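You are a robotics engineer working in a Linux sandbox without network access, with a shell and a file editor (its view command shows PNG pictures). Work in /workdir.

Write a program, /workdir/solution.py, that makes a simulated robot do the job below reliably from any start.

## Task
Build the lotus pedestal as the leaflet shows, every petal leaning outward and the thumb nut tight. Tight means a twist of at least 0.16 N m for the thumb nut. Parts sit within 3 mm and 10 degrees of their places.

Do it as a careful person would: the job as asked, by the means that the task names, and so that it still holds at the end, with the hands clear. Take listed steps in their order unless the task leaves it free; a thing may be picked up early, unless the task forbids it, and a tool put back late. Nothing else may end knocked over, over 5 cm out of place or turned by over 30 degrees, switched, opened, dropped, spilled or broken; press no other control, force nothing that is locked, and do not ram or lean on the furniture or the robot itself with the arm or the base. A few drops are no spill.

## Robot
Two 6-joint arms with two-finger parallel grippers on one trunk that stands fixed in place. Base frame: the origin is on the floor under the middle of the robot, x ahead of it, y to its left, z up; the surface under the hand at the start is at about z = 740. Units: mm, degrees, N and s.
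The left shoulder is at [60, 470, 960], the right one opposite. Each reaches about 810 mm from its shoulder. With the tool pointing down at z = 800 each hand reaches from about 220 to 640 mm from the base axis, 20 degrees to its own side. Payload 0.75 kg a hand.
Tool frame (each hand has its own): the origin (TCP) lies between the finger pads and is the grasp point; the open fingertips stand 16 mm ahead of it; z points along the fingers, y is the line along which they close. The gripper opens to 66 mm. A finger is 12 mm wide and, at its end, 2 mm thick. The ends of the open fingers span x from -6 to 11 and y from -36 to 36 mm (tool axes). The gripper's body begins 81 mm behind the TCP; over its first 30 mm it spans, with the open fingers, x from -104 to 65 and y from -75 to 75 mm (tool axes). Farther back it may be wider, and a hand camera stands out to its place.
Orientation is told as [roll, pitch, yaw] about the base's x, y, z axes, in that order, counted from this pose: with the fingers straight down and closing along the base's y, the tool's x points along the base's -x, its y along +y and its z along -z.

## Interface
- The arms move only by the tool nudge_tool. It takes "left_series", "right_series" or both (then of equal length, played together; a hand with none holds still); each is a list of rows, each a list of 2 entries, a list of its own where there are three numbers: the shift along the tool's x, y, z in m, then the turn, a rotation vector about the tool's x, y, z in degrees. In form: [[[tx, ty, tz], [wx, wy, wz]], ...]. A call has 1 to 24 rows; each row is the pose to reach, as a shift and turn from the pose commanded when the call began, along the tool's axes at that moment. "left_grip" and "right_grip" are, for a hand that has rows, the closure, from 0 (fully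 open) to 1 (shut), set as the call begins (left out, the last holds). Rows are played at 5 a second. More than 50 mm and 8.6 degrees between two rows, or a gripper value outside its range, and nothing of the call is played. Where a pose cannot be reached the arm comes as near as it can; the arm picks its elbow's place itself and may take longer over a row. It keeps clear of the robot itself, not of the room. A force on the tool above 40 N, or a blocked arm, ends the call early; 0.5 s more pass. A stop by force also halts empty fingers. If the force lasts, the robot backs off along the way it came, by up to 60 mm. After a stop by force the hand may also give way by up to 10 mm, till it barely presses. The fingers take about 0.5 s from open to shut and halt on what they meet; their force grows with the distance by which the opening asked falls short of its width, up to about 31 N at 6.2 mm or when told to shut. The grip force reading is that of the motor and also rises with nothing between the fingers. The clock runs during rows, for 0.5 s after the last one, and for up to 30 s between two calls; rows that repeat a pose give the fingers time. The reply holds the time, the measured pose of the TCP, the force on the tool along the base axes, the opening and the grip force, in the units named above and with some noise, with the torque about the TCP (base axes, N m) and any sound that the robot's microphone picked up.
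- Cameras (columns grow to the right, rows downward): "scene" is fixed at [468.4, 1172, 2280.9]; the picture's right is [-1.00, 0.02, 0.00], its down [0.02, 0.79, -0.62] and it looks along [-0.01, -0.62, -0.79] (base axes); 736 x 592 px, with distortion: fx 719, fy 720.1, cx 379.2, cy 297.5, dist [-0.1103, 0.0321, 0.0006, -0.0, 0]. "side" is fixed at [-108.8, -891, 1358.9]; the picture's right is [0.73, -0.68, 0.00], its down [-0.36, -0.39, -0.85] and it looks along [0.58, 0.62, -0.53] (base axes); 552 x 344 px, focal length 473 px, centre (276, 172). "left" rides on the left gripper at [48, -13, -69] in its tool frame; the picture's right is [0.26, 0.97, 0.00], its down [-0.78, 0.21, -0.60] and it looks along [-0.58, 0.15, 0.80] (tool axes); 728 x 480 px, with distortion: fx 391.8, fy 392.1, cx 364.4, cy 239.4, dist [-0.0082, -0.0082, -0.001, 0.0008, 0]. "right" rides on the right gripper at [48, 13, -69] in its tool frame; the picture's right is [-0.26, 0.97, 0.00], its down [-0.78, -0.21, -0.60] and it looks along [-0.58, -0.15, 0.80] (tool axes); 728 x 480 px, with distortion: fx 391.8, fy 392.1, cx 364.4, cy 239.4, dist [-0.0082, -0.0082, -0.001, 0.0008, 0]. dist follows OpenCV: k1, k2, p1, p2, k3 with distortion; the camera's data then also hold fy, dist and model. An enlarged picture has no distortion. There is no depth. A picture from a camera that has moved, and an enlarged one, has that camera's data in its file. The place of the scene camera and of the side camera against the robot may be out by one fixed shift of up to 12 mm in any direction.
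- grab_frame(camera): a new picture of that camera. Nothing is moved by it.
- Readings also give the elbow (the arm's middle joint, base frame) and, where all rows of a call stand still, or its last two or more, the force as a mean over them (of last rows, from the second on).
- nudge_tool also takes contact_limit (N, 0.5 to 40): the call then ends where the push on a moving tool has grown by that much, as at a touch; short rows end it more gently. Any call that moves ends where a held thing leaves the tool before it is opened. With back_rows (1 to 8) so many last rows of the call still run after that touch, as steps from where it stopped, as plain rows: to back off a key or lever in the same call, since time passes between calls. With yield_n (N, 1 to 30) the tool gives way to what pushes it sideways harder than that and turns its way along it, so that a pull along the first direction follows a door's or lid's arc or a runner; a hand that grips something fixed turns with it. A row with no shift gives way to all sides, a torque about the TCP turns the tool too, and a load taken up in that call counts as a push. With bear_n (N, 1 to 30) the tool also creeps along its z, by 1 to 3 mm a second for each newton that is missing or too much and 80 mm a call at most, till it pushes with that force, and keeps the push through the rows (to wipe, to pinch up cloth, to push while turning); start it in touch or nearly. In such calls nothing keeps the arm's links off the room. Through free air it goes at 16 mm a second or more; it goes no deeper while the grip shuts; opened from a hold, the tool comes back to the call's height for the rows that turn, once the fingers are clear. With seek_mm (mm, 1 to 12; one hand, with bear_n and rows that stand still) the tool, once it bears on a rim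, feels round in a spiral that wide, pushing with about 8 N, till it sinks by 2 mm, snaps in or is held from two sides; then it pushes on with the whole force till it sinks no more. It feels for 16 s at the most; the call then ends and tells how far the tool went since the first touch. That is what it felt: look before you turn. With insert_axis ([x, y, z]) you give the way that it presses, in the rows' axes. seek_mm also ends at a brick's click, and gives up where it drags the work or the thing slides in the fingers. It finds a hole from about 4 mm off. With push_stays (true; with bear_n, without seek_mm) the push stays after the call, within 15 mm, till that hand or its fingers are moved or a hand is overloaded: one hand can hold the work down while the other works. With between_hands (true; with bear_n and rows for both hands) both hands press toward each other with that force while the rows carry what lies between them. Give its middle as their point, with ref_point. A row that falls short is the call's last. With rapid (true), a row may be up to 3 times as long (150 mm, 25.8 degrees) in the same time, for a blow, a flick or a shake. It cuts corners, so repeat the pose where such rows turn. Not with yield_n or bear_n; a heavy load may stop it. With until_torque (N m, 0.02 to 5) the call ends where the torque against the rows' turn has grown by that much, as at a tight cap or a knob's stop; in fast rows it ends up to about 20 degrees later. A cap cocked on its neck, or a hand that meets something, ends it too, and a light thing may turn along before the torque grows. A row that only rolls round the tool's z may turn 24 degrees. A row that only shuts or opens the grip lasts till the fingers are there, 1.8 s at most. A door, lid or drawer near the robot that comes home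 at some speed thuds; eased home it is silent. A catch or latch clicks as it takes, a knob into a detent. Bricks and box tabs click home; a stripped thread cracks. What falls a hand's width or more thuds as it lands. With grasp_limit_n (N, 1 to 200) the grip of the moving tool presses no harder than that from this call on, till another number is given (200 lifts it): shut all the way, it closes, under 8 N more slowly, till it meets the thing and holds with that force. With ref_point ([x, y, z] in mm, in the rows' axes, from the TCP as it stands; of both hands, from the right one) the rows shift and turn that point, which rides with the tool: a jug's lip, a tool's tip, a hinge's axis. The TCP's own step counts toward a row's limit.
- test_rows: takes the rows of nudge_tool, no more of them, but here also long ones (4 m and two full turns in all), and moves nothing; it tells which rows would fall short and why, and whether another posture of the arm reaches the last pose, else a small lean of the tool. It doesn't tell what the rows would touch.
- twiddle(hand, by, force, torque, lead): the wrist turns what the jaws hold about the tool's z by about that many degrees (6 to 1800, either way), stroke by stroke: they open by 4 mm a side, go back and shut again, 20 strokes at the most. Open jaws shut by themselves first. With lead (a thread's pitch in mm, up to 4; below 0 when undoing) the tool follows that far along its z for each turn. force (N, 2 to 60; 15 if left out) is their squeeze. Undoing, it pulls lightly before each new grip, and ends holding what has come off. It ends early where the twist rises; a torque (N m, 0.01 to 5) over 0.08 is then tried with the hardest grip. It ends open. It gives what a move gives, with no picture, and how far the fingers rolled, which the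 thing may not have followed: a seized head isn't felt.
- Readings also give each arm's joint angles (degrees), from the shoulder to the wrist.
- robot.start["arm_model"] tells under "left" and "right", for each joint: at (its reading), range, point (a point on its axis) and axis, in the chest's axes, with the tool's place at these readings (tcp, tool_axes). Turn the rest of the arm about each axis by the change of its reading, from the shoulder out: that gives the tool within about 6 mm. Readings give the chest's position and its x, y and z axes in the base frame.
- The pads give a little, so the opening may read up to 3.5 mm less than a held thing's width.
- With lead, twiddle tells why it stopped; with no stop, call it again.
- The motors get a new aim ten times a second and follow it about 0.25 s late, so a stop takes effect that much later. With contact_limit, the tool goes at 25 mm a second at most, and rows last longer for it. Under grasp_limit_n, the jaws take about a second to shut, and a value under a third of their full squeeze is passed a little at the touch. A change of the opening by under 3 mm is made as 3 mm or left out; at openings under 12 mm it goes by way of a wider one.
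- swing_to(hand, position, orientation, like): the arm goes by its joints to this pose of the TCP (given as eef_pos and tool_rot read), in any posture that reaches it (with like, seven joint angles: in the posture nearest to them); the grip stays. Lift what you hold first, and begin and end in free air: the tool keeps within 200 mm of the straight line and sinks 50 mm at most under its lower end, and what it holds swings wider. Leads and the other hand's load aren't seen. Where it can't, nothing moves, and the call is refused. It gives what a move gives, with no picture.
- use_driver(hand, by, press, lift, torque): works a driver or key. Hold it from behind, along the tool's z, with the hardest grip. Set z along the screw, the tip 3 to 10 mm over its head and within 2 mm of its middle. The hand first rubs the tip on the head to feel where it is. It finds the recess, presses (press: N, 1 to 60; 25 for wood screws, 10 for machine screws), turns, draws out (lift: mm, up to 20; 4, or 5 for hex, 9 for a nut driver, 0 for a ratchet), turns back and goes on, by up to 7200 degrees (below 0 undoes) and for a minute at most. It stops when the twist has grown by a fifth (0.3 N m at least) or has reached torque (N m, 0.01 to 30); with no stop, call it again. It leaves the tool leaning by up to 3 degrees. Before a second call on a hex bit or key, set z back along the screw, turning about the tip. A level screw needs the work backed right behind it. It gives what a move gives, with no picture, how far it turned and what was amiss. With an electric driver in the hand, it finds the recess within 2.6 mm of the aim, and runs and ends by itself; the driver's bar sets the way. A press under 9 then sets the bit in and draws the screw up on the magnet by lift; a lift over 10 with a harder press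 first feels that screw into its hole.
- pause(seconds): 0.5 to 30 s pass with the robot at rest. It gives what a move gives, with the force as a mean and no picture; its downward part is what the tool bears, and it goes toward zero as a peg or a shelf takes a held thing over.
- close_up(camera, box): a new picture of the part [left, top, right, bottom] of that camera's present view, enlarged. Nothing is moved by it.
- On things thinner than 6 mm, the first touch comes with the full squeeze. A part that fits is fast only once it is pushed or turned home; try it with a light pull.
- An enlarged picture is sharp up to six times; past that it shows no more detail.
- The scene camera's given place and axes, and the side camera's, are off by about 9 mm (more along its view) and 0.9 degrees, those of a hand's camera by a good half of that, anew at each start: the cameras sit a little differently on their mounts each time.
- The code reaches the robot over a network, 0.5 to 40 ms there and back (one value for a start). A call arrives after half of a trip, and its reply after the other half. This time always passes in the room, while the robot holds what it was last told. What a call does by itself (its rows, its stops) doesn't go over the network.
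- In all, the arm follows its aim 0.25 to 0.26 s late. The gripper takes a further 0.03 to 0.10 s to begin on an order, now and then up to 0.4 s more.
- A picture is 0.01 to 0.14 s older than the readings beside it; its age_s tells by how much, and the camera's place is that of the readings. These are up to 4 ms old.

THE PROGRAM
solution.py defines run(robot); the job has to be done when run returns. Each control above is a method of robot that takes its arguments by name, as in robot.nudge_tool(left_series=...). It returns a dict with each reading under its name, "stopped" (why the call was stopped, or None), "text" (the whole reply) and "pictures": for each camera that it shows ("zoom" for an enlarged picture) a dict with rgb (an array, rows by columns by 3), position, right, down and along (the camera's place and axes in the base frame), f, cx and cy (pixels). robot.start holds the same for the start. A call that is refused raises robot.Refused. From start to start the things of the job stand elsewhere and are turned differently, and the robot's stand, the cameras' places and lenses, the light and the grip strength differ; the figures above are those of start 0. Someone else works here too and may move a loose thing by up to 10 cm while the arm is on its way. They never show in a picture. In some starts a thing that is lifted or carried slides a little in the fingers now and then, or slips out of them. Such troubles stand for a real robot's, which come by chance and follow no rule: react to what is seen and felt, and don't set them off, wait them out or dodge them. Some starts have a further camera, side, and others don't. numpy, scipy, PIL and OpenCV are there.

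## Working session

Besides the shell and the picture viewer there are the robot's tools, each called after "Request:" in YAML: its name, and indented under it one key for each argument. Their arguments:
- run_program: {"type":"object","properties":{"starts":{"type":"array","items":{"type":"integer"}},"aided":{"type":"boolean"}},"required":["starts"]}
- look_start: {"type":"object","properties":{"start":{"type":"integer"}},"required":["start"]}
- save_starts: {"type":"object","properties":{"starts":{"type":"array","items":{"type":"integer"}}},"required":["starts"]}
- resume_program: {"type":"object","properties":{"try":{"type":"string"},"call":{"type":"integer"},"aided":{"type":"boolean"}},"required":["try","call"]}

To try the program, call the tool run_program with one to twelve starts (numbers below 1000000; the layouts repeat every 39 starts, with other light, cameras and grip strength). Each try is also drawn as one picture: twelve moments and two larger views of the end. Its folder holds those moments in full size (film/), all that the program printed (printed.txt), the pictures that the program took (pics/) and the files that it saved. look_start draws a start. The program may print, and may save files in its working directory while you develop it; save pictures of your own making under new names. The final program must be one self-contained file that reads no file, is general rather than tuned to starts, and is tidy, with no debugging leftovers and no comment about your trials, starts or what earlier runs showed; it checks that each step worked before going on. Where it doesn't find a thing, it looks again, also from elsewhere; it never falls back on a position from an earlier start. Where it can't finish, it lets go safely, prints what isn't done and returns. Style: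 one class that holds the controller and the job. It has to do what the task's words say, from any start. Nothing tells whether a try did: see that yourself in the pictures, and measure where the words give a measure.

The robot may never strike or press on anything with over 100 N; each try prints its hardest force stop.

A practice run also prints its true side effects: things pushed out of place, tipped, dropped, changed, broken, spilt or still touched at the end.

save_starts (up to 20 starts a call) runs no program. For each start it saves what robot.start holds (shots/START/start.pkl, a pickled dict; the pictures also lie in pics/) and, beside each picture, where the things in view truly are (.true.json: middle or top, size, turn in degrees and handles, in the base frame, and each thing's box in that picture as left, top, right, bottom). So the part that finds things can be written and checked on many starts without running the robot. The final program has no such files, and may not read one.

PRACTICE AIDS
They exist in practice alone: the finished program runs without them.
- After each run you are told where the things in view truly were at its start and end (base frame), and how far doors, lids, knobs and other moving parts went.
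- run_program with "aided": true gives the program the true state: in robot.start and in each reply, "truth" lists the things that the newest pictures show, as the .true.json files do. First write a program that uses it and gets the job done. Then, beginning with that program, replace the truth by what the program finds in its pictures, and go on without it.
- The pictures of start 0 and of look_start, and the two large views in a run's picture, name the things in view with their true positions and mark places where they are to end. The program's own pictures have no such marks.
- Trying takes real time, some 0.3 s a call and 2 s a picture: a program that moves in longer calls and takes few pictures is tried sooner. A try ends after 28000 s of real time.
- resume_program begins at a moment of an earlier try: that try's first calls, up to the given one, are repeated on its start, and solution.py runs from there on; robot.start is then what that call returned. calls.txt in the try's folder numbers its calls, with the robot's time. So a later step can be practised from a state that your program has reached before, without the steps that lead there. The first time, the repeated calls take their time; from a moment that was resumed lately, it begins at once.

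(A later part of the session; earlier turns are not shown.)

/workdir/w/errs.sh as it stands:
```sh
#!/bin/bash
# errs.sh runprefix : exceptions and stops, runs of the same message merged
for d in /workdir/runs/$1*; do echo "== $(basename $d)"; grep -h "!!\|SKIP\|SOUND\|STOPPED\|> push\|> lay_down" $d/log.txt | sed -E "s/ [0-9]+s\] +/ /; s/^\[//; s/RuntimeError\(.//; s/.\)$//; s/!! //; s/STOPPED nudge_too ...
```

```bash
cd /workdir; bash w/errs.sh 028 1300; wc -l src/*.py
```

```text
== 028_start1
359 > push x3; 567 take SP isn't where it was; 686 > push x2; 712 > lay_down right; 772 > push; 881 set_on_stud thumb nut doesn't go over stud; 882 > lay_down right; 911 set_on_stud thumb nut doesn't go over stud; 912 > lay_down right; 942 set_on_stud thumb nut doesn't go over stud; 943 > lay_down right; 971 set_on_stud thumb nut doesn't go over stud; 972 > lay_down right; 1027 (right hand): torque grew by amount asked x3; 1079 (right hand): held thing left tool
== 028_start10
317 (left hand): held thing left tool; 356 insert LP missed its slot; 479 > push; 489 inspect LP isn't where it was; 622 (right hand): held thing left tool; 622 SOUND heard: thud; 626 hand_over SP slipped; 737 inspect SP isn't where it was x2; 787 insert slot is taken; 794 arrange_base base can't be moved x2; 800 > lay_down left; 861 fetch SP can be neither gripped nor pushed free; 867 > push x2; 963 fetch SP can be neither gripped nor pushed free x2; 973 inspect SP isn't where it was; 1011 search_for no SP is to be seen; 1049 inspect SP isn't where it was; 1084 fetch SP can be neither gripped nor pushed free x10; 1134 inspect SP isn't where it was
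== 028_start13
577 inspect SP isn't where it was; 685 > push x2; 717 > lay_down right; 789 insert SP missed its slot; 853 > lay_down left; 975 set_on_stud thumb nut doesn't go over stud; 976 > lay_down right
== 028_start18
218 take LP isn't where it was; 294 take grip on LP failed; 832 (right hand): torque grew by amount asked x4
== 028_start19
352 inspect LP isn't where it was; 355 fetch LP can be neither gripped nor pushed free x3; 370 > push x3; 452 fetch LP can be neither gripped nor pushed free; 457 > push x2; 479 fetch LP can be neither gripped nor pushed free x16
== 028_start20
208 take LP isn't where it was x2; 336 > lay_down left; 380 > push; 396 (left hand): held thing left tool; 398 take grip on LP failed; 421 (left hand): held thing left tool; 667 > push x2; 693 (right hand): held thing left tool; 693 take SP slipped; 700 > push; 717 > lay_down right; 766 > push; 784 (right hand): held thing left tool; 784 take SP slipped; 830 > lay_down left; 979 (right hand): torque grew by amount asked x2
== 028_start22
77 take petal skirt isn't where it was; 219 take LP isn't where it was; 262 > push x2; 431 > lay_down left x2; 736 insert SP isn't seen in jaws; 766 > lay_down right; 829 > push; 838 inspect SP isn't where it was; 843 > push; 844 push no way to SP; 849 > push x2; 989 (right hand): torque grew by amount asked; 1022 (right hand): held thing left tool
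== 028_start23
198 take LP isn't where it was x2; 302 SOUND heard: thud, thud; 322 inspect LP isn't where it was; 386 > lay_down left; 468 search_for no LP is to be seen x20
== 028_start24
326 > lay_down left; 381 > push x2; 409 (left hand): held thing left tool; 412 hand_over LP slipped; 437 > push x2; 729 > lay_down right; 771 > push; 862 (right hand): held thing left tool; 862 take thumb nut slipped; 886 plan_push thumb nut is out of reach x139
== 028_start25
286 (left hand): held thing left tool; 370 > lay_down left; 672 take grip on SP failed; 695 (right hand): held thing left tool; 712 insert SP isn't seen in jaws; 733 confirm_petal SP isn't down in its slot; 736 > push x3; 766 inspect SP isn't where it was; 771 > push x4; 820 > lay_down right; 902 insert SP missed its slot x2; 969 insert slot is taken; 970 > lay_down left; 980 shift_base base isn't where it was; 985 inspect SP isn't where it was x2; 1001 (right hand): arm was blocked; 1039 > lay_down right; 1040 (right hand): held thing left tool; 1040 SOUND heard: thud; 1042 lay_down SP slipped; 1047 inspect SP isn't where it was x2; 1093 (right hand): held thing left tool; 1126 inspect SP isn't where it was x10
== 028_start7
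155 (right hand): held thing left tool; 159 put_on_post wide petal ring slipped; 213 take grip on LP failed x2; 233 take LP isn't where it was; 245 take grip on LP failed; 258 (left hand): force on tool passed its limit at 42 N (readings are from after stop); 259 take grip on LP failed x5; 490 (left hand): force on tool passed its limit at 43 N (readings are from after stop); 551 > lay_down left; 569 take grip on LP failed; 833 insert SP missed its slot; 912 > push; 930 (right hand): held thing left tool; 930 take SP slipped; 934 > push; 951 > lay_down right x2; 1145 (right hand): torque grew by amount asked x4; 1254 (right hand): held thing left tool
== 028_start8
272 take LP isn't where it was; 503 hand_over SP isn't seen in jaws x3; 512 > lay_down right; 627 insert slot is taken; 632 arrange_base base can't be moved x2; 638 > lay_down left; 659 inspect SP isn't where it was; 779 > lay_down right; 987 (right hand): torque grew by amount asked x3
   131 src/a_geom.py
   139 src/b_mesh.py
   229 src/c_parts.py
   320 src/d_vision.py
    80 src/d_zpush.py
    76 src/e_arm.py
   370 src/f_control.py
    86 src/g_calib.py
   163 src/h_find.py
   234 src/i_handle.py
   254 src/j_stack.py
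   236 src/k_petal.py
   132 src/l_nut.py
   116 src/m_job.py
  2566 total
```

```bash
cd /workdir; cat src/c_parts.py src/h_find.py
```

```text
# ---------------------------------------------------------------- the parts

def redness(colours):
    return np.clip((colours[..., 0] / (colours[..., 1] + 4) - 1.15) / 0.25, 0, 1)


def warmth(colours):
    """Pale wood and brass: warmer than the green table, yet not red."""
    red, green, blue = np.moveaxis(colours + 4, -1, 0)
    return (np.clip((red / green - 0.93) / 0.08, 0, 1) * np.clip((1.9 - red / green) / 0.3, 0, 1)
            * np.clip((red / blue - 0.95) / 0.15, 0, 1))


def not_green(colours):
    return np.clip(((colours[..., 0] + 4) / (colours[..., 1] + 4) - 0.9) / 0.1, 0, 1)


def drabness(colours):
    """Dark wood: neither green nor of a strong hue, or too dark to tell."""
    hueless = np.clip((1.75 - (colours[..., 0] + 4) / (colours[..., 2] + 4)) / 0.25, 0, 1)
    return np.maximum(not_green(colours) * hueless, np.clip((42 - colours[..., 1]) / 12, 0, 1))


def greenness(colours):
    return (1 - not_green(colours)) * np.clip(((colours[..., 1] + 4) / (colours[..., 2] + 4) - 1.0) / 0.04, 0, 1)


def prism(radius, low, high):
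    return loft([circle(radius, low, 12), circle(radius, high, 12)])


def make_base():
    post = loft([hexagon(16, 26), hexagon(16, 183), hexagon(8, 191.5)])
    foot = loft([hexagon(149, 0), hexagon(149, 10.5), hexagon(124.4, 10.5), hexagon(124.4, 26)])
    stud = loft([circle(3, 191.5, 12), circle(3, 208, 12), circle(2, 209, 12)])
    return Record(name="base", shape=make_shape(foot, post, stud), tint=not_green, count=1, period=60,
                  solid=make_solid(loft([hexagon(149, 0), hexagon(149, 10.5), hexagon(124.4, 26)]), post,
                                   prism(3, 191, 209)))


def make_round(name, side, tint, mesh, hull, grip, period=0):
    """hull lists (radius, top) steps from the bottom up; grip is its width and the fingertips' height."""
    lows = [0] + [top for _, top in hull]
    return Record(name=name, side=side, tint=tint, shape=make_shape(*mesh, crease=62), count=1, period=period,
                  solid=make_solid(*[prism(radius, low, top) for (radius, top), low in zip(hull, lows)]),
                  radius=max(radius for radius, _ in hull), height=lows[-1], grip=grip)


def make_ring(name, side, tint, radius, hub, height, slot_radius, slot_width, slot_yaw):
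    """A petal ring; its x is toward a flat of its bore, and a slot's x points outward."""
    slots = [turn(Z * (slot_yaw + 60 * k)) @ shift([slot_radius, 0, 14]) for k in range(6)]
    body = loft([circle(radius - 6, 0), circle(radius, 5), circle(radius, 14), circle(hub, 14),
                 circle(hub, height), hexagon(16.6, height, 36), hexagon(16.6, 0, 36)], closed=True)
    mouths = [mouth(carry(slot, rectangle(6.5, slot_width, 0.02))) for slot in slots]
    ring = make_round(name, side, tint, [body, *mouths], [(radius, 14), (hub, height)], (2 * hub, 17), 60)
    ring.slots = slots
    return ring


def make_petal(name, side, tint, ring, lean, length, tenon, offset, half_widths, keel, risks):
    """Its origin is under its shoulder, z is along its tenon and it leans toward x.

    In the blade's frame z runs to the tip, x out of the back, and the origin is where it is widest.
    risks tells, for each skew of the jaws across its rims, how likely they are to squeeze it out.
    """
    stations = np.array([-0.02, 0.1, 0.2, 0.31, 0.42, 0.54, 0.66, 0.78, 0.89, 1.0]) * length
    depths = 1.2 + keel * np.array([0.12, 0.62, 0.82, 0.95, 1.0, 0.96, 0.82, 0.6, 0.32, 0.0])
    blade = shift(Z * 4.3) @ turn(Y * lean) @ shift([offset, 0, stations[4]])
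    rings = []
    for z, width, depth in zip(stations - stations[4], half_widths, depths):
        hollow, flank = 0.35 * (depth - 1.2) - 1.2, depth - 0.2 * (depth - 1.2)
        rings.append(carry(blade, [[-1.2, width, z], [hollow, 0, z], [-1.2, -width, z], [1.2, -width, z],
                                   [flank, -width / 2, z], [depth, 0, z], [flank, width / 2, z], [1.2, width, z]]))
    shoulder = block(8.2, tenon + 5, (0, 4.3))
    peg = loft([rectangle(3.4, tenon - 2.4, -10.5), rectangle(5.8, tenon, -8.1), rectangle(5.8, tenon, 0)])
    return Record(name=name, side=side, tint=tint, count=6, ring=ring, lean=lean, blade=blade, risks=risks,
                  outline=(stations - stations[4], half_widths), keel=1.2 + keel, thickness=2.4 + 0.65 * keel,
                  shape=make_shape(loft(rings), shoulder, peg),
                  solid=make_solid(loft(rings), shoulder, peg, spacing=5))


def make_rack(name, width, pitch, slot_width):
    """A plank with slots, in which petals stand leaning toward the robot."""
    slots = [upright([x, y, 17.5], 180) for x in (-22.2, 47.8) for y in (-pitch, 0, pitch)]
    plank = block(124, width, (0, 17.5))
    mouths = [mouth(carry(slot, rectangle(6.5, slot_width, 0.02))) for slot in slots]
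    return Record(name=name, tint=warmth, count=1, slots=slots, height=17.5, shape=make_shape(plank, *mouths),
                  solid=make_solid(plank, spacing=12))


BASE = make_base()
SKIRT = make_round("petal skirt", 1, redness, [turned_part(
    [(55.8, 0, 0.11), (55.8, 4, 0.11), (42, 15, 0.11), (28, 19, 0.11), (24, 19), (24, 30), (9.6, 30), (9.6, 0)], 72)],
    [(56, 9), (48, 19), (24, 30)], (48, 21), 30)
BEAD = make_round("ribbed bead", 1, drabness, [turned_part(
    [(18, 0), (25, 4.6), (26.7, 11), (25, 17.4), (18, 22), (9.6, 22), (9.6, 0)])], [(27, 22)], (53, 6.5))
PLATE = make_round("flower plate", -1, warmth, [turned_part(
    [(35, 0, 0.14), (45, 4, 0.14), (45, 6, 0.14), (20, 6), (20, 17), (9.6, 17), (9.6, 0)], 72)],
    [(45, 6), (20, 17)], (40, 8.5), 30)
WIDE_RING = make_ring("wide petal ring", -1, redness, 46, 17, 28, 36, 13.6, 0)
NARROW_RING = make_ring("narrow petal ring", 1, warmth, 30, 14, 26, 23, 11.6, 30)
COLLAR = make_round("stamen collar", -1, warmth, [turned_part(
    [(14.1, 0), (16.9, 2.1), (16.9, 10.9), (16.4, 11.4), (13, 12), (9.6, 12), (9.6, 0)])], [(17, 12)], (33.8, 3))
POD = make_round("seed pod", -1, redness, [turned_part(
    [(16.8, 0), (22.5, 8), (26.8, 16), (28.2, 24), (29, 30.8), (28, 32), (9.6, 32), (9.6, 0)])],
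    [(23, 9), (29, 32)], (58, 22))
NUT = make_round("thumb nut", -1, warmth, [turned_part(
    [(8.9, 0), (8.9, 4), (12.5, 4), (14.2, 5.9), (14.2, 13.8), (13.3, 16), (3.4, 16), (3.4, 0)])],
    [(9, 4), (14, 16)], (28, 6))
LARGE_PETAL = make_petal("large petal", 1, redness, WIDE_RING, 32.5, 65.2, 13.0, 3.05,
                         [9.2, 18.1, 23.1, 26.1, 27.3, 26.7, 23.4, 16.8, 8.5, 0.6], 6.2,
                         {0: 0.0, 15: 0.2, 30: 0.5, 45: 1.4, 57: 2.6})
SMALL_PETAL = make_petal("small petal", -1, warmth, NARROW_RING, 29.5, 53.0, 10.9, 3.2,
                         [6.8, 12.0, 15.1, 17.0, 17.9, 17.4, 15.3, 11.1, 5.6, 0.5], 4.2,
                         {0: 0.0, 15: 0.5, 30: 0.3, 45: 2.6})
LOOSE = [SKIRT, BEAD, PLATE, WIDE_RING, NARROW_RING, COLLAR, POD, NUT, LARGE_PETAL, SMALL_PETAL]
STACK = [SKIRT, BEAD, PLATE, WIDE_RING, NARROW_RING, COLLAR, POD, NUT]
LEVELS = dict(zip([kind.name for kind in STACK], np.cumsum([26] + [kind.height for kind in STACK])))
POST_TOP, TENON = 209.0, 10.5
PETALS = [LARGE_PETAL, SMALL_PETAL]
STEPS = [SKIRT, BEAD, PLATE, WIDE_RING, LARGE_PETAL, NARROW_RING, COLLAR, SMALL_PETAL, POD, NUT]
RACKS = [make_rack("large rack", 194, 81, 13.6), make_rack("small rack", 156, 62, 11.6)]
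LEAFLET = Record(name="leaflet", tint=not_green, count=1,
                 shape=make_shape(loft([rectangle((0, 191), 423, 0), rectangle((148, 150), 423, 255)])),
                 solid=make_solid(block((0, 191), 423, (-2, 6)),
                                  loft([rectangle((0, 7), 423, 0), rectangle((148, 155), 423, 255)]),
                                  loft([rectangle((7, 184), 262, 0), rectangle((150, 155), 262, 255)]), spacing=14))
WALL_SOLID = make_solid(block((0, 300), 2400, (-200, 900)), spacing=600)
PLATFORM_SOLID = make_solid(block((-300, 177), 1220, (700, 864)), spacing=40)


def make_finger(sign, margin=0.0):
    """The finger on the side of sign * y, with its tip's inner face at y = 0."""
    sections = [(-78, -17, 19, 7.5, 26.5), (-50, -26, 31, 6.8, 25.5), (-35, -20.5, 22, 5.3, 22), (16, -1.5, 9.3, 0, 1.8)]
    return loft([rectangle((x0 - margin, x1 + margin), (sign * (y0 - margin), sign * (y1 + margin)),
                           z + margin * (z > 0)) for z, x0, x1, y0, y1 in sections])


def placed(pose, mesh):
    return carry(pose, mesh[0]), mesh[1]


def camera_mount(side):
    return frame([48, -13 * side, -68.5], [-0.577, 0.154 * side, 0.802], [0.258 * side, 0.966, 0])


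def make_palm(side):
    """The rail, the wrist, the bracket, and the cameras on both sides."""
    return [block((-18, 22), 150, (-99, -77)), block((-26, 24), 52, (-215, -99)), block((-64, -26), 30, (-130, -105)),
            placed(shift([-82.3, 0, -106]) @ turn(Y * 25), block(42, 42, (-23, 0))),
            placed(camera_mount(side), block(18, 18, (-24, -4)))]


FINGER_COVERS = {sign: make_shape(make_finger(sign, 1.2)) for sign in (1, -1)}
FINGER_SOLIDS = {sign: make_solid(make_finger(sign), spacing=5) for sign in (1, -1)}
PALM_COVERS = {side: make_shape(*make_palm(side)) for side in (1, -1)}
PALM_SOLIDS = {side: make_solid(*make_palm(side), spacing=12) for side in (1, -1)}
FOREARM_SOLID = make_solid(block(64, 70, (-30, 330)), spacing=25)


# ---------------------------------------------------------------- grasps
# A grasp's hold is the part's pose in the tool's frame.

TIP = np.array([3.9, 0.0, 16.0])
STAND_OFF = 48.0
PATIENCE, TIME_LIMIT = 20, 6000.0
STROKE = 155.0
TIGHT = 0.25


def hub_hold(width_and_height, azimuth, tilt, flip=0):
    """An upright round part held from that azimuth, the tool leaning toward it by tilt."""
    tool = frame([0, 0, 0], -heading(azimuth, 90 - tilt), heading(azimuth, -tilt)) @ turn(Z * flip)
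    sine = np.sin(np.radians(tilt))
    tip = Z * (width_and_height[1] + 5.4 * sine) - heading(azimuth) * 4.5 * sine
    return inverse(shift(tip - tool[:3, :3] @ TIP) @ tool)


def rim_width(kind, skew):
    """How wide a petal is for fingertips that close across it at that skew."""
    along = np.linspace(kind.outline[0][0], kind.outline[0][-1], 60)
    rim = np.c_[along - 1, np.interp(along, *kind.outline)]
    across, aside = rim @ heading(90 - skew)[:2], rim @ heading(-skew)[:2]
    across_too, aside_too = rim * [1, -1] @ heading(90 - skew)[:2], rim * [1, -1] @ heading(-skew)[:2]
    return across[np.abs(aside) < 7].max() - across_too[np.abs(aside_too) < 7].min()


def rim_hold(kind, skew, tilt, flip, depth, from_back):
    """A petal held by its two rims from its inner side or its back, the fingertips that deep beyond them."""
    tool = turn(X * skew) @ frame([0, 0, 0], X, -Z) @ turn(Y * tilt) @ turn(Z * flip)
    corner = TIP + X * 5.4 * np.clip(tool[0, 0] / 0.35, -1, 1)
    lowest = tool[0, :3] @ (TIP - corner) + 5.4 * abs(tool[0, 0])
    tool = shift(np.array([depth - lowest, 0, 1]) - tool[:3, :3] @ corner) @ tool
    return inverse(kind.blade @ turn(Z * 180 * from_back) @ tool)


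def face_hold(kind, swing, flip):
    """A petal held by its two faces from its tip's side, the tool swung aside in the blade's plane."""
    tool = turn(X * swing) @ frame([0, 0, 0], -Z, Y) @ turn(Z * flip)
    pinch = np.array([kind.keel - kind.thickness / 2, 0, -3])
    return inverse(kind.blade @ shift(pinch - tool[:3, :3] @ TIP) @ tool)


def hub_grasps(kind, tilt, flip):
    """The nut is held on the tool's own axis, about which it will be turned."""
    centring = shift(-X * TIP[0] * (kind is NUT and tilt == 0))
    return [Record(hold=centring @ hub_hold(kind.grip, azimuth, tilt, flip), width=kind.grip[0], spare=7, forces=(200,),
                   least=kind.grip[0] - 5.5, risk=0.0, style=(tilt, flip), cost=0.0, by_faces=False)
            for azimuth in range(0, 360, 10)]


def rim_grasps(kind, from_back):
    """The more the rims lie askew to the jaws, the more lightly they are gripped."""
    widths = {skew * sign: rim_width(kind, skew) for skew in kind.risks for sign in (1, -1)}
    depths = (3.6, 2.2) if from_back else (kind.keel - 0.8, 3.8)
    return [Record(hold=rim_hold(kind, skew, tilt, flip, depth, from_back), width=width, spare=spare,
                   forces=(8, 18) if kind.risks[abs(skew)] < 0.45 else (9,), least=0.65 * width,
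                   risk=kind.risks[abs(skew)], style=(skew, tilt, flip), by_faces=False,
                   cost=kind.risks[abs(skew)] + (tilt / 50) ** 2 + 0.4 * extra + 0.5 * (spare < 5))
            for skew, width in widths.items() for flip in (0, 180)
            for tilt in (0, 15, -15, 27, -27, 36, -36, 43, -43, 48, -48)
            for extra, depth in enumerate(depths) for spare in (6, 3.5)]


def face_grasps(kind, swings=(0, 12, -12, 24, -24)):
    return [Record(hold=face_hold(kind, swing, flip), width=kind.thickness, spare=9, forces=(200,),
                   least=0.4 * kind.thickness, risk=0.0, style=(swing, flip), by_faces=abs(swing) < 40,
                   cost=min(abs(swing) / 30, 1.5) ** 2)
            for swing in swings for flip in (0, 180)]
    # ------------------------------------------------------------ finding things
    # A thing's seat is its pose on the base once it is built in, and None until then.

    def shapes(self, spare=()):
        return [(thing.kind.shape, thing.pose) for thing in self.things if not is_one_of(thing, spare)]

    def all_of(self, *kinds):
        return [thing for thing in self.things if is_one_of(thing.kind, kinds)]

    def built(self, *kinds):
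        return [thing for thing in (self.all_of(*kinds) if kinds else self.things) if thing.seat is not None]

    def missing(self, kinds):
        held = [arm.load.kind for arm in self.arms.values() if arm.load]
        return [kind for kind in kinds if len(self.all_of(kind)) + is_one_of(kind, held) < kind.count]

    def forget(self, thing):
        self.things = [other for other in self.things if other is not thing]

    def add(self, found, seat=None):
        if found:
            self.things.append(Record(kind=found.kind, pose=found.pose, seat=seat, failures=0))
        return found and self.things[-1]

    def possible(self, found):
        """Whether a thing could lie so: on something, not inside another, and not where it twice proved a mirage."""
        body = found.kind.solid, found.pose
        known = [(thing.kind.solid, thing.pose) for thing in self.things] + self.fixtures[:1]
        return (-7 < self.clearance([body], known, 9) < 8
                and all(norm(middle_of(found) - middle_of(other)) > 12 for other in self.things)
                and sum(kind is found.kind and norm(middle_of(found) - place) < 8 for kind, place in self.mirages) < 2)

    def views_of(self, point, views, most=3):
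        """Those views that show a point, the ones that have it nearest to their free middle first."""
        leaflets = [(LEAFLET.shape, thing.pose) for thing in self.all_of(LEAFLET)]
        clear = [view for view in views if inside(view, project(view, point), 15)
                 and not hidden(view, point[None], view.covers + leaflets)[0]]
        return sorted(clear, key=lambda view: norm(project(view, point) - view.size * [0.5, 0.3]))[:most]

    def unexplained(self, view):
        """How densely a view shows unknown things on the table about each place, at a quarter of its size."""
        pixels = np.dstack(np.meshgrid(np.arange(0, view.size[0], 4), np.arange(0, view.size[1], 4)))
        colours, points = view.smooth[::4, ::4], on_level(view, pixels, TABLE)
        local = carry(inverse(self.table), points)
        odd = (local[..., 0] > 4 - self.table_size[0]) & (np.abs(local[..., 1]) < self.table_size[1] / 2 - 12)
        odd &= (local[..., 0] < -4) & (not_green(colours) > 0.5) | (local[..., 0] < 40) & (redness(colours) > 0.9)
        odd &= np.linalg.norm(points - view.pose[:3, 3], axis=2) < 2.2 * (view.pose[2, 3] - TABLE)
        racks = self.all_of(*RACKS)
        odd[odd] = ~hidden(view, points[odd], view.covers + self.shapes(racks))
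        pale = odd & (colours[..., 0] < 1.6 * colours[..., 1])
        odd[pale] = ~hidden(view, points[pale], [(rack.kind.shape, rack.pose) for rack in racks])
        scale = view.f / norm(on_level(view, view.middle, TABLE) - view.pose[:3, 3]) / 4
        return cv2.GaussianBlur(odd.astype(np.float32), (0, 0), max(7 * scale, 0.5)), scale

    def explain(self, views, kinds, least):
        """Seeks missing things of these kinds wherever a view is at least that dense with the unknown."""
        for view in views:
            tried = []
            while len(tried) < 14 and self.missing(kinds):
                density, scale = self.unexplained(view)
                for place in tried:
                    cv2.circle(density, place, int(22 * scale), 0, -1)
                _, most, _, place = cv2.minMaxLoc(density)
                if most < least:
                    break
                tried.append(place)
                pixel = np.array(place) * 4.0
                colours = cv2.getRectSubPix(view.smooth, (int(60 * scale) + 1,) * 2, tuple(pixel))
                likely = [kind for kind in self.missing(kinds) if kind.tint(colours).mean() > 0.12]
                seeing = self.views_of(on_level(view, pixel, TABLE + 8), views)
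                if likely and (is_one_of(view, seeing[:2]) or least < 0.5):
                    more = [other for other in seeing if other is not view][:2]
                    found = identify([view, *more], pixel, likely, self.shapes(), self.possible)
                    self.add(self.best_rack(views, found) if found and is_one_of(found.kind, RACKS) else found)

    def best_rack(self, views, found):
        """Either rack fits three edges of the other, so both are tried there, from each view."""
        seeing = self.views_of(middle_of(found), views)
        guesses = [(kind, shift(found.pose[:3, 3]) @ attitude, ON_A_LEVEL)
                   for kind in self.missing(RACKS) for attitude in usual_attitudes(kind)]
        fits = [best_match(seeing[k:] + seeing[:k], guesses, 60, self.shapes(), self.possible) for k in range(len(seeing))]
        return max([found] + [match for match in fits if match and match.share > 0.4], key=lambda match: match.support)

    def search_racks(self, views, standing):
        """Petals on a rack have nearly its colour, so they are sought by their edges alone."""
        for rack in self.all_of(*RACKS):
            for kind, slot in [(kind, slot) for kind in PETALS for slot in rack.kind.slots] if standing else ():
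                pose = rack.pose @ slot @ turn(Y * 4)
                seeing = self.views_of(carry(pose, kind.solid.middle), views)
                taken = any(norm(thing.pose[:3, 3] - pose[:3, 3]) < 12 for thing in self.all_of(*PETALS))
                if seeing and self.missing([kind]) and not taken:
                    found = fit_across(seeing, kind, pose, [2, 2, 1.5, 3, 3, 3], self.shapes())
                    self.add(found.support > 0.62 and found.share > 0.35 and found)
            seeing = [] if standing else self.views_of(middle_of(rack), views)
            for first, view in enumerate(seeing):
                while self.missing(LOOSE) and self.add(identify(
                        seeing[first:] + seeing[:first], project(view, middle_of(rack)), self.missing(LOOSE),
                        self.shapes(), self.possible, TABLE + rack.kind.height, reach=100)):
                    pass

    def discover(self, views):
        """Finds the things in the views that aren't known yet, the big ones first."""
        self.explain(views, [*RACKS, *LOOSE], 0.995)
        self.search_racks(views, standing=True)
        for least in (0.55, 0.28):
            self.explain(views, [*RACKS, *LOOSE], least)
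        self.search_racks(views, standing=False)

    def review(self, views, point, radius):
        """Checks the loose things around a point against fresh views, and finds those that have moved."""
        doubtful = []
        for thing in self.all_of(*RACKS, *LOOSE):
            seeing = self.views_of(middle_of(thing), views)
            if seeing and thing.seat is None and norm(middle_of(thing) - point) < radius + thing.kind.solid.radius:
                found = fit_across(seeing, thing.kind, thing.pose, slack_of(thing), self.shapes([thing]))
                if found.support > 0.72 and found.share > 0.3:
                    thing.pose = found.pose
                elif found.share > 0.45:
                    doubtful.append((thing, found))
                    self.forget(thing)
        known = list(self.things)
        self.discover(views)
        for thing, found in doubtful:
            new = [other for other in self.all_of(thing.kind) if not is_one_of(other, known)
                   and norm(middle_of(other) - middle_of(thing)) < 25]
            if new:
                new[0].failures = thing.failures
            elif self.missing([thing.kind]) and (found.support > 0.55 or is_one_of(thing.kind, RACKS)):
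                self.things.append(thing)

    def map_room(self, views):
        """Finds the table's top, the wall behind it and the leaflet."""
        (along, across), yaw = outline_of_table(views)
        self.table = upright(about_z(yaw) @ [along[1], across.mean(), TABLE], yaw)
        self.table_size = along[1] - along[0], across[1] - across[0]
        self.fixtures = [(WALL_SOLID, self.table), (PLATFORM_SOLID, np.eye(4))]
        guess = self.table @ shift(X * -200)
        guesses = [(LEAFLET, guess @ turn(Z * angle), ON_A_LEVEL) for angle in range(-9, 10, 3)]
        near = sorted(views, key=lambda view: -edge_points(view, LEAFLET.shape, guess).length)[:4]
        found = [best_match(near[k:] + near[:k], guesses, 70, self.shapes(), tried=2) for k in range(len(near))]
        self.add(max(found, key=lambda match: match.support if match else 0))

    def survey(self, arm, swerve=0.0):
        """Pictures that cover the arm's half of the table; swerve shifts them all a little."""
        self.park(self.other(arm))
        views = []
        for x, y, rise, roll in ((580, 130, 88, -30), (580, 580, 88, -30), (380, 570, 88, 170), (480, 480, 88, 150),
                                 (630, 380, 70, -150), (330, 330, 88, 150), (280, 180, 88, 150)):
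            target = np.array([x + swerve, (y - swerve) * arm.side, TABLE])
            poses = (self.looking_pose(arm, target, self.azimuth_of(arm, target), rise - less, 380 - abs(swerve),
                                       roll * arm.side, 150) for less in (0, 7, 14, 22, 30))
            if any(self.travel(arm, pose, width=None if arm.load else 66) for pose in poses):
                views.append(self.look(arm))
        return views

    def search_for(self, kind):
        """Looks the table over for a part that isn't where it was, from new places each time."""
        self.searches += 1
        for side in (kind.side, -kind.side):
            if len(self.all_of(kind)) == len(self.built(kind)):
                self.review(self.survey(self.arms[side], 45 * np.sin(2.4 * self.searches)), self.base.pose[:3, 3], 1000)
        need(len(self.all_of(kind)) > len(self.built(kind)), f"no {kind.name} is to be seen")
```

```bash
cd /workdir; cat src/i_handle.py src/m_job.py
```

```text
    # ------------------------------------------------------------ picking up and laying down

    def inspect(self, arm, thing):
        """Looks at a loose thing and its neighbours from near by; the thing as it is now."""
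        middle, views = middle_of(thing), []
        toward = self.azimuth_of(arm, middle)
        wishes = [((75 - rise) / 30 + abs(aside) / 100 + distance / 150, toward + aside, rise, distance)
                  for rise in (75, 62, 50, 40) for aside in (0, 40, -40, 90, -90, 180) for distance in (190, 240, 300)]
        points = carry(thing.pose, thing.kind.solid.dots[::6])
        views.append(need(self.look_at(arm, points, wishes, [thing]), f"can't get a look at the {thing.kind.name}"))
        self.review(views, middle, 70)
        if thing.failures or not (is_one_of(thing, self.things) and lies_level(thing)):
            first = unit(views[0].pose[:3, 3] - middle)
            wishes = [(abs(angle_between(first, heading(toward + aside, rise)) - 40) / 10 + distance / 150,
                       toward + aside, rise, distance) for rise in (85, 70, 55, 40) for aside in range(-180, 180, 30)
                      for distance in (190, 250)]
            views += filter(None, [self.look_at(arm, points, wishes, [thing])])
            thing = self.identify_afresh(thing, views)
        near = [other for other in self.all_of(thing.kind) if other.seat is None and norm(middle_of(other) - middle) < 40]
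        self.mirages += [] if near else [(thing.kind, middle)]
        return min(need(near, f"the {thing.kind.name} isn't where it was"), key=lambda t: norm(middle_of(t) - middle))

    def identify_afresh(self, thing, views):
        """Weighs what is known of a thing against a new search for it in the views."""
        near = [other for other in self.all_of(thing.kind)
                if other.seat is None and norm(middle_of(other) - middle_of(thing)) < 30]
        if near:
            thing = min(near, key=lambda other: norm(middle_of(other) - middle_of(thing)))
            self.forget(thing)
        found = [identify(order, project(order[0], middle_of(thing)), [thing.kind], self.shapes(), self.possible)
                 for order in (views, views[::-1])[:len(views)]]
        kept = fit_across(views, thing.kind, thing.pose, [4, 4, 4, 7, 7, 7], self.shapes())
        best = max(filter(None, [kept, *found]), key=lambda match: match.support + 0.02 * lies_level(match))
        if best.support > 0.55 and self.missing([thing.kind]):
            thing.pose = best.pose
            self.things.append(thing)
        self.discover(views)
        return thing

    def clear_grasps(self, arm, thing, grasps, most=400):
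        """Those grasps of a thing for which there is reach and room, about the cheapest first."""
        others, body = self.obstacles(arm, [thing]), [(thing.kind.solid, thing.pose)]
        others = [other for other in others if gap_between(other, body[0], 420) < 420 or other[0] is WALL_SOLID]
        for grasp in grasps:
            grasp.pose, grasp.opening = thing.pose @ inverse(grasp.hold), min(grasp.width + 2 * grasp.spare, 66)
        for grasp in self.ranked(arm, grasps)[:most]:
            poses = [grasp.pose @ shift(-Z * back) for back in (0, 12, 26)]
            grasp.room = self.room_for(arm, poses, grasp.opening, others)
            if grasp.room > 0.5 and self.room_for(arm, [grasp.pose @ shift(-Z * STAND_OFF)], 66, others + body) > 3:
                grasp.cost += (1 - grasp.room / 10) ** 2 * 1.5
                yield grasp

    def take(self, arm, thing, grasp):
        """Looks once more from close by, grips the thing and lifts it clear."""
        kind, name = thing.kind, thing.kind.name
        need(self.bring(arm, grasp.pose @ shift(-Z * STAND_OFF), width=66), f"no way to the {name}")
        view = self.look(arm, corners_of(kind, thing.pose), 12)
        found = fit_across([view], kind, thing.pose, slack_of(thing), self.shapes([thing]))
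        if found.share > 0.25 and found.support > 0.5:
            thing.pose = found.pose
        else:
            need(found.share < 0.25 or thing.failures % 2, f"the {name} isn't where it was")
        pose = thing.pose @ inverse(grasp.hold)
        need(self.glide(arm, pose @ shift(-Z * 13), width=grasp.opening), f"can't reach the {name}")
        self.settle(arm, pose @ shift(-Z * 13), tolerance=1.3, tries=2)
        self.glide(arm, pose, 9, free=False)
        self.settle(arm, pose, tolerance=1.2, tries=1)
        if not all(grasp.least < self.grip(arm, 0, force) < grasp.width + 3 for force in grasp.forces):
            self.let_go(arm, grasp.opening)
            need(False, f"the grip on the {name} failed")
        self.forget(thing)
        arm.load = Record(kind=kind, hold=grasp.hold, width=arm.width, by_faces=grasp.by_faces, tries=0)
        self.draw_back(arm, [Z * 16, Z * 50], [Z * 16, Z * 25 - pose[:3, 2] * 40], [-pose[:3, 2] * 50])
        need(arm.load, f"the {name} slipped")
        if not grasp.by_faces:
            self.measure_load(arm, [self.look(arm, corners_of(kind, self.tool(arm) @ arm.load.hold))], [3, 3, 3, 6, 6, 6])

    def draw_back(self, arm, *ways, width=None):
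        """Moves the tool away by the first of the ways, each a list of shifts, that is in reach."""
        here = self.tool(arm)
        for way in ways:
            poses = [here] + [shift(step) @ here for step in way]
            lines = [self.line(arm, a, b) for a, b in zip(poses, poses[1:])]
            if all(lines):
                return self.follow({arm.side: sum(lines, [])}, 18, False, width=width)
        return False

    def let_go(self, arm, opening, way=None):
        """Opens the jaws and draws the hand back, along the fingers unless told otherwise."""
        arm.load = None
        self.grip(arm, min(opening, 66))
        way = -self.tool(arm)[:3, 2] if way is None else way
        self.draw_back(arm, [way * 55], [way * 25, way * 35 + 30 * Z], [way * 25])

    def measure_load(self, arm, views, slack):
        """Learns from the views how the part sits in the jaws; tells how well they bear it out."""
        load = need(arm.load, "a part slipped from the jaws")
        expected, shapes = self.tool(arm) @ load.hold, self.shapes()
        found = fit_across(views, load.kind, expected, slack, shapes)
        if found.support < 0.68:
            pivot = self.tool(arm) @ shift(TIP)
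            slips = [turn(axis * angle) for axis in (X, Y) for angle in (-28, -13, 13, 28)] + [shift(Z * 7), shift(Z * 14)]
            poses = [pivot @ slip @ inverse(pivot) @ expected for slip in slips]
            if is_one_of(load.kind, PETALS) and not load.by_faces:
                poses.append(expected @ load.kind.blade @ turn(Z * 180) @ inverse(load.kind.blade))

            def in_the_jaws(match):
                pads = carry(pivot, [[0, 0, -3], [0, 0, -10]])
                return match.length > 0.6 * found.length and distances(load.kind.solid, match.pose, pads).min() < 4

            guesses = [(load.kind, pose, [5, 5, 5, 9, 9, 9]) for pose in poses]
            slipped = best_match(views, guesses, 8, shapes, in_the_jaws, len(poses))
            found = slipped if slipped and slipped.support > max(found.support + 0.1, 0.6) else found
        if found.support > 0.5:
            load.hold = inverse(self.tool(arm)) @ found.pose
        return found.support

    def free_places(self, arm, radius):
        """Places on the table that are easy to reach, as (cost, point); open ones cost less."""
        places = np.array([[x, y * arm.side, TABLE + 6] for x in range(300, 660, 20) for y in range(150, 640, 20)])
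        room = np.min([distances(*body, places) for body in self.obstacles()], axis=0) - radius
        edge = self.edge_room(places) - radius
        span = np.linalg.norm((places - shoulder_of(arm.side))[:, :2], axis=1)
        costs = np.clip(1 - room / 50, 0, 9) ** 2 * 3 + np.clip(1 - edge / 90, 0, 9) ** 2 * 5 + ((span - 440) / 130) ** 2
        return [(costs[k], places[k]) for k in np.argsort(costs) if room[k] > 4 and edge[k] > 25]

    def lay_down(self, arm):
        """Puts what the hand holds on a free place, as near to its usual attitude as the hold allows."""
        load = arm.load
        kind, obstacles = load.kind, self.obstacles(arm)
        usual = usual_attitudes(kind)[0]
        tool = usual @ inverse(load.hold)
        steepness = angle_between(tool[:3, 2], -Z)
        axis = unit(cross(tool[:3, 2], -Z) + 1e-6 * X)
        for extra, lean in enumerate([0] + [steepness - most for most in (50, 35, 15) if most < steepness]):
            attitude = rested(kind, turn(axis * lean) @ usual, TABLE + 1)
            attitude = shift(-carry(attitude, kind.solid.middle) * [1, 1, 0]) @ attitude
            options = [Record(cost=cost, part=upright(place * [1, 1, 0], yaw) @ attitude)
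                       for cost, place in self.free_places(arm, kind.solid.radius)[:60:3] for yaw in range(0, 360, 20)]
            for option in options:
                option.pose = option.part @ inverse(load.hold)
            for option in self.ranked(arm, options)[:60]:
                for height in (0, 2, 5):
                    pose = shift(Z * height) @ option.pose
                    if (self.room_for(arm, [pose], min(load.width + 16, 66), obstacles) > 3
                            and self.travel(arm, shift(Z * 35) @ pose)):
                        need(arm.load, f"the {kind.name} slipped")
                        self.glide(arm, pose, 12, free=False)
                        self.let_go(arm, load.width + 16)
                        return self.add(Record(kind=kind, pose=option.part))
        need(False, f"there is no place to lay the {kind.name} down")

    def edge_room(self, points):
        """How far points on the table lie from its front and side edges."""
        local = carry(inverse(self.table), points)
        return np.minimum(local[..., 0] + self.table_size[0], self.table_size[1] / 2 - np.abs(local[..., 1]))

    def strokes(self, arm, thing):
        """Straight strokes of the fingertips that would leave a thing easier to grip, the best first.

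        They push it at its foot, or catch what stands up highest, such as a petal's shoulder.
        """
        corners = corners_of(thing.kind, thing.pose)
        level = TABLE + (corners[:, 2].min() > TABLE + 13) * RACKS[0].height
        origin = np.r_[middle_of(thing)[:2], level + 8]
        lower = [other for other in self.all_of(*RACKS) if level > TABLE]
        loose = [other for other in self.all_of(*LOOSE) if other.seat is None]
        fixed, low = (room_map(self.obstacles(spare=lower + spare), origin) for spare in (loose, [thing]))
        high = room_map(self.obstacles(spare=self.all_of(*RACKS) + loose), origin, (70, 130, 190))
        found = []
        for height in (level + 1.5, corners[:, 2].max() - 4.2)[:1 + is_one_of(thing.kind, PETALS)]:
            touched = flat(corners[corners[:, 2] > height + 1.5])
            tips, worth = sweeps(touched, 5.5 * thing.failures), 0
            for friction, miss in ((0.3, 0.5j), (0.7, -0.5j)):
                middles, spins, jams = pushed(thing, touched, fixed, tips + miss * (tips[:, 1:2] - tips[:, :1]), friction)
                near_edge = 90 - self.edge_room(np.dstack([middles.real, middles.imag, 0 * spins]))
                worth += (ease_of_grip(thing, middles, spins, low, high, shoulder_of(arm.side))
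                          - np.maximum([4 * jams - 4, near_edge / 3, 15 - low(middles)], 0).sum(0)) / 2
            worth -= worth[:, :1] + np.arange(tips.shape[1]) / 20
            worth[(np.minimum.accumulate(fixed(tips), axis=1) < 5) | (low(tips[:, :1]) < 8)] = -np.inf
            worth[np.abs(middles - middles[:, :1]) + 25 * np.abs(spins) < 14] = -np.inf
            for row, end in {pair for most in (8, 11, 18, 46) for pair in enumerate(worth[:, :most].argmax(1))}:
                slid, path = middles[row, end] - flat(origin), tips[row, :end + 1]
                found.append(Record(worth=worth[row, end], path=np.c_[path.real, path.imag, np.full(end + 1, height)],
                                    change=np.array([slid.real, slid.imag, 0, 0, 0, np.degrees(spins[row, end])])))
        return sorted((stroke for stroke in found if stroke.worth > 2 - thing.failures), key=lambda stroke: -stroke.worth)

    def plan_push(self, arm, thing):
        """The best stroke that the shut fingertips can make, with the tool's poses along it; or None."""
        obstacles = self.obstacles(arm)
        fixed = self.obstacles(arm, [other for other in self.all_of(*LOOSE) if other.seat is None])
        toward = self.azimuth_of(arm, middle_of(thing))
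        styles = [Record(cost=(tilt / 40) ** 2 + abs(aside) / 60 + abs(roll) / 60,
                         hold=hub_hold((0, 0), toward + aside, tilt, flip + roll))
                  for tilt in (10, 22, 31, 37, 42, 45, 48) for flip in (0, 180) for roll in (0, 20, -20)
                  for aside in range(-60, 61, 15 if tilt < 40 else 12)]
        for style in styles:
            style.pose = shift(middle_of(thing) + 30 * heading(toward)) @ inverse(style.hold)
        styles = need(self.ranked(arm, styles), f"the {thing.kind.name} is out of reach")
        costs = np.array([style.cost for style in styles])
        dots = np.vstack([-Z * HAND] + [PALM_SOLIDS[arm.side].dots[::5] - Z * back for back in (0, 40)])
        palms = np.array([carry(inverse(style.hold), dots) for style in styles])
        near = [body for body in fixed if distances(*body, middle_of(thing)[None]) < 200]

        @lru_cache(maxsize=None)
        def palm_gaps(*spot):
            gaps = [distances(*body, (palms + spot).reshape(-1, 3)).reshape(len(styles), -1).min(1) for body in near]
            stretch = stretch_left(arm.side, palms[:, 0] + spot, HIGHEST[1] + arm.offsets[1])
            return np.min([*gaps, np.minimum(stretch + 6, 16)], axis=0)

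        for stroke in self.strokes(arm, thing):
            spots = np.linspace(stroke.path[0], stroke.path[-1], 2 + len(stroke.path) // 4)
            gaps = np.minimum(*(palm_gaps(*np.round(spot / [5, 5, 1]) * [5, 5, 1]) for spot in spots[[0, -1]]))
            for k in [k for k in np.argsort(costs - gaps / 5) if gaps[k] > 5][:10]:
                stroke.poses = [shift(spot) @ inverse(styles[k].hold) for spot in spots]
                descent = [stroke.poses[0] @ shift(-Z * back) for back in (3, 14, 40)]
                if self.room_for(arm, descent, 0, obstacles) > 0.5 and self.room_for(arm, stroke.poses, 0, fixed) > 1:
                    return stroke
        return None

    def push(self, arm, thing, stroke):
        """Pushes a thing over the table with the shut fingertips; on a long stroke it is likely to be left behind."""
        first, last = stroke.poses[0], stroke.poses[-1]
        need(self.bring(arm, first @ shift(-Z * 40), width=0), f"no way to the {thing.kind.name}")
        self.glide(arm, first @ shift(-Z * 13))
        self.settle(arm, first @ shift(-Z * 13), tolerance=1.5, tries=2)
        self.glide(arm, first, 9, free=False)
        self.follow({arm.side: [self.reach(arm, shift(-Z * 1.5) @ pose) for pose in stroke.poses
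                                if self.reach(arm, shift(-Z * 1.5) @ pose) is not None]}, 8, False)
        back = unit(first[:3, 3] - last[:3, 3]) * 5
        self.draw_back(arm, [back, back - last[:3, 2] * 40], [-last[:3, 2] * 25])
        middle, likely = shift(middle_of(thing)), min(0.5 + 30 / norm(stroke.change[:3]), 1)
        thing.pose = moved(middle, stroke.change * likely) @ inverse(middle) @ thing.pose

    # ------------------------------------------------------------ the job

    def handiest(self, kind):
        """The loose part of a kind that is easiest to get, and the arm on its side."""
        def nearest_arm(thing):
            return self.arms[1 if middle_of(thing)[1] > -40 * kind.side else -1]

        def trouble(thing):
            middle = middle_of(thing)
            return (60 * thing.failures + norm((middle - shoulder_of(nearest_arm(thing).side))[:2]) - 4 * middle[2]
                    - 0.5 * abs(middle[1]) + 3 * max(carry(inverse(self.table), middle)[0] + 100, 0))

        thing = min((thing for thing in self.all_of(kind) if thing.seat is None), key=trouble)
        return thing, nearest_arm(thing)

    def fetch(self, arm, thing):
        """Picks up a loose part, or pushes it to where it can be picked up; each try at a part takes other chances."""
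        try:
            thing = self.inspect(arm, thing)
            grasp = (self.plan_petal_grasp if is_one_of(thing.kind, PETALS) else self.plan_hub_grasp)(arm, thing)
            awkward = grasp is None or grasp.risk > (1.5, 1, 1.5, 3)[thing.failures % 4]
            stroke = self.plan_push(arm, thing) if awkward else None
            if stroke:
                self.push(arm, thing, stroke)
            else:
                self.take(arm, thing, need(grasp, f"the {thing.kind.name} can be neither gripped nor pushed free"))
        finally:
            thing.failures += 1

    def advance(self, kind):
        """Does the next thing that brings a part of this kind toward its seat."""
        arm = next((arm for arm in self.arms.values() if arm.load), None)
        if arm:
            arm.load.tries += 1
            if arm.load.tries > 3 or arm.load.kind is not kind:
                self.lay_down(arm)
            elif is_one_of(kind, PETALS):
                (self.insert if arm.load.by_faces else self.hand_over)(arm)
            else:
                (self.set_on_stud if kind is NUT else self.put_on_post)(arm)
        elif len(self.all_of(kind)) == len(self.built(kind)):
            if is_one_of(kind, PETALS):
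                self.attempt(self.count_petals)
            if len(self.built(kind)) < kind.count:
                self.search_for(kind)
        else:
            thing, arm = self.handiest(kind)
            if is_one_of(kind, PETALS):
                standing = angle_between(thing.pose[:3, 2], Z) < 15 and thing.pose[2, 3] > TABLE + 14
                self.face_slot_to(arm if standing else self.other(arm), kind)
            self.fetch(arm, thing)

    def persist(self, step, progress, goal=1):
        """Repeats a step until the progress reaches the goal, starting anew wherever it goes wrong."""
        trouble, tries = "it took too many tries", 0
        while progress() < goal:
            before, tries = progress(), tries + 1
            need(tries <= PATIENCE and self.clock < TIME_LIMIT, trouble)
            try:
                step()
            except (RuntimeError, self.robot.Refused) as error:
                trouble = str(error)
                self.take_in(self.robot.pause(seconds=0.5))
            tries *= progress() <= before

    def fit_all(self, kind):
        """Builds in all parts of a kind. The base goes to a handy place first, and petals are counted afterward."""
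        if kind is LARGE_PETAL or kind is POD:
            self.attempt(self.arrange_base)
        for _ in range(3):
            self.persist(lambda: self.advance(kind), lambda: len(self.built(kind)), kind.count)
            if is_one_of(kind, PETALS):
                self.attempt(self.count_petals)
            if len(self.built(kind)) == kind.count:
                return

    def attempt(self, step, *arguments):
        """Does a step that the job can go on without."""
        try:
            step(*arguments)
        except (RuntimeError, self.robot.Refused):
            pass

    def look_around(self):
        self.calibrate()
        views = self.survey(self.arms[-1]) + self.survey(self.arms[1])
        self.map_room(views)
        self.discover(views)

    def finish_nut(self):
        self.fit_all(NUT)
        self.turn_nut()

    def clear_hands(self):
        """Lays down what the hands still hold, and takes them away from the work."""
        for arm in self.arms.values():
            if arm.load:
                self.attempt(self.lay_down, arm)
            elif self.base:
                self.attempt(self.withdraw, arm)
        for arm in [*self.arms.values()] * 2:
            self.attempt(self.park, arm)

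    def build(self):
        """Does the whole job, and tells what is left undone."""
        try:
            self.look_around()
            for kind in STEPS[:-1]:
                self.fit_all(kind)
            self.persist(self.finish_nut, lambda: self.twist, TIGHT)
        except (RuntimeError, self.robot.Refused) as error:
            print(f"Gave up: {error}.")
        self.clear_hands()
        undone = [f"{kind.count - len(self.built(kind))} x {kind.name} not fitted" for kind in STEPS
                  if len(self.built(kind)) < kind.count] + ["thumb nut not tight"] * (self.twist < TIGHT)
        print("Not done: " + ", ".join(undone) if undone else f"The pedestal is built; the nut took {self.twist:.2f} N m.")
```

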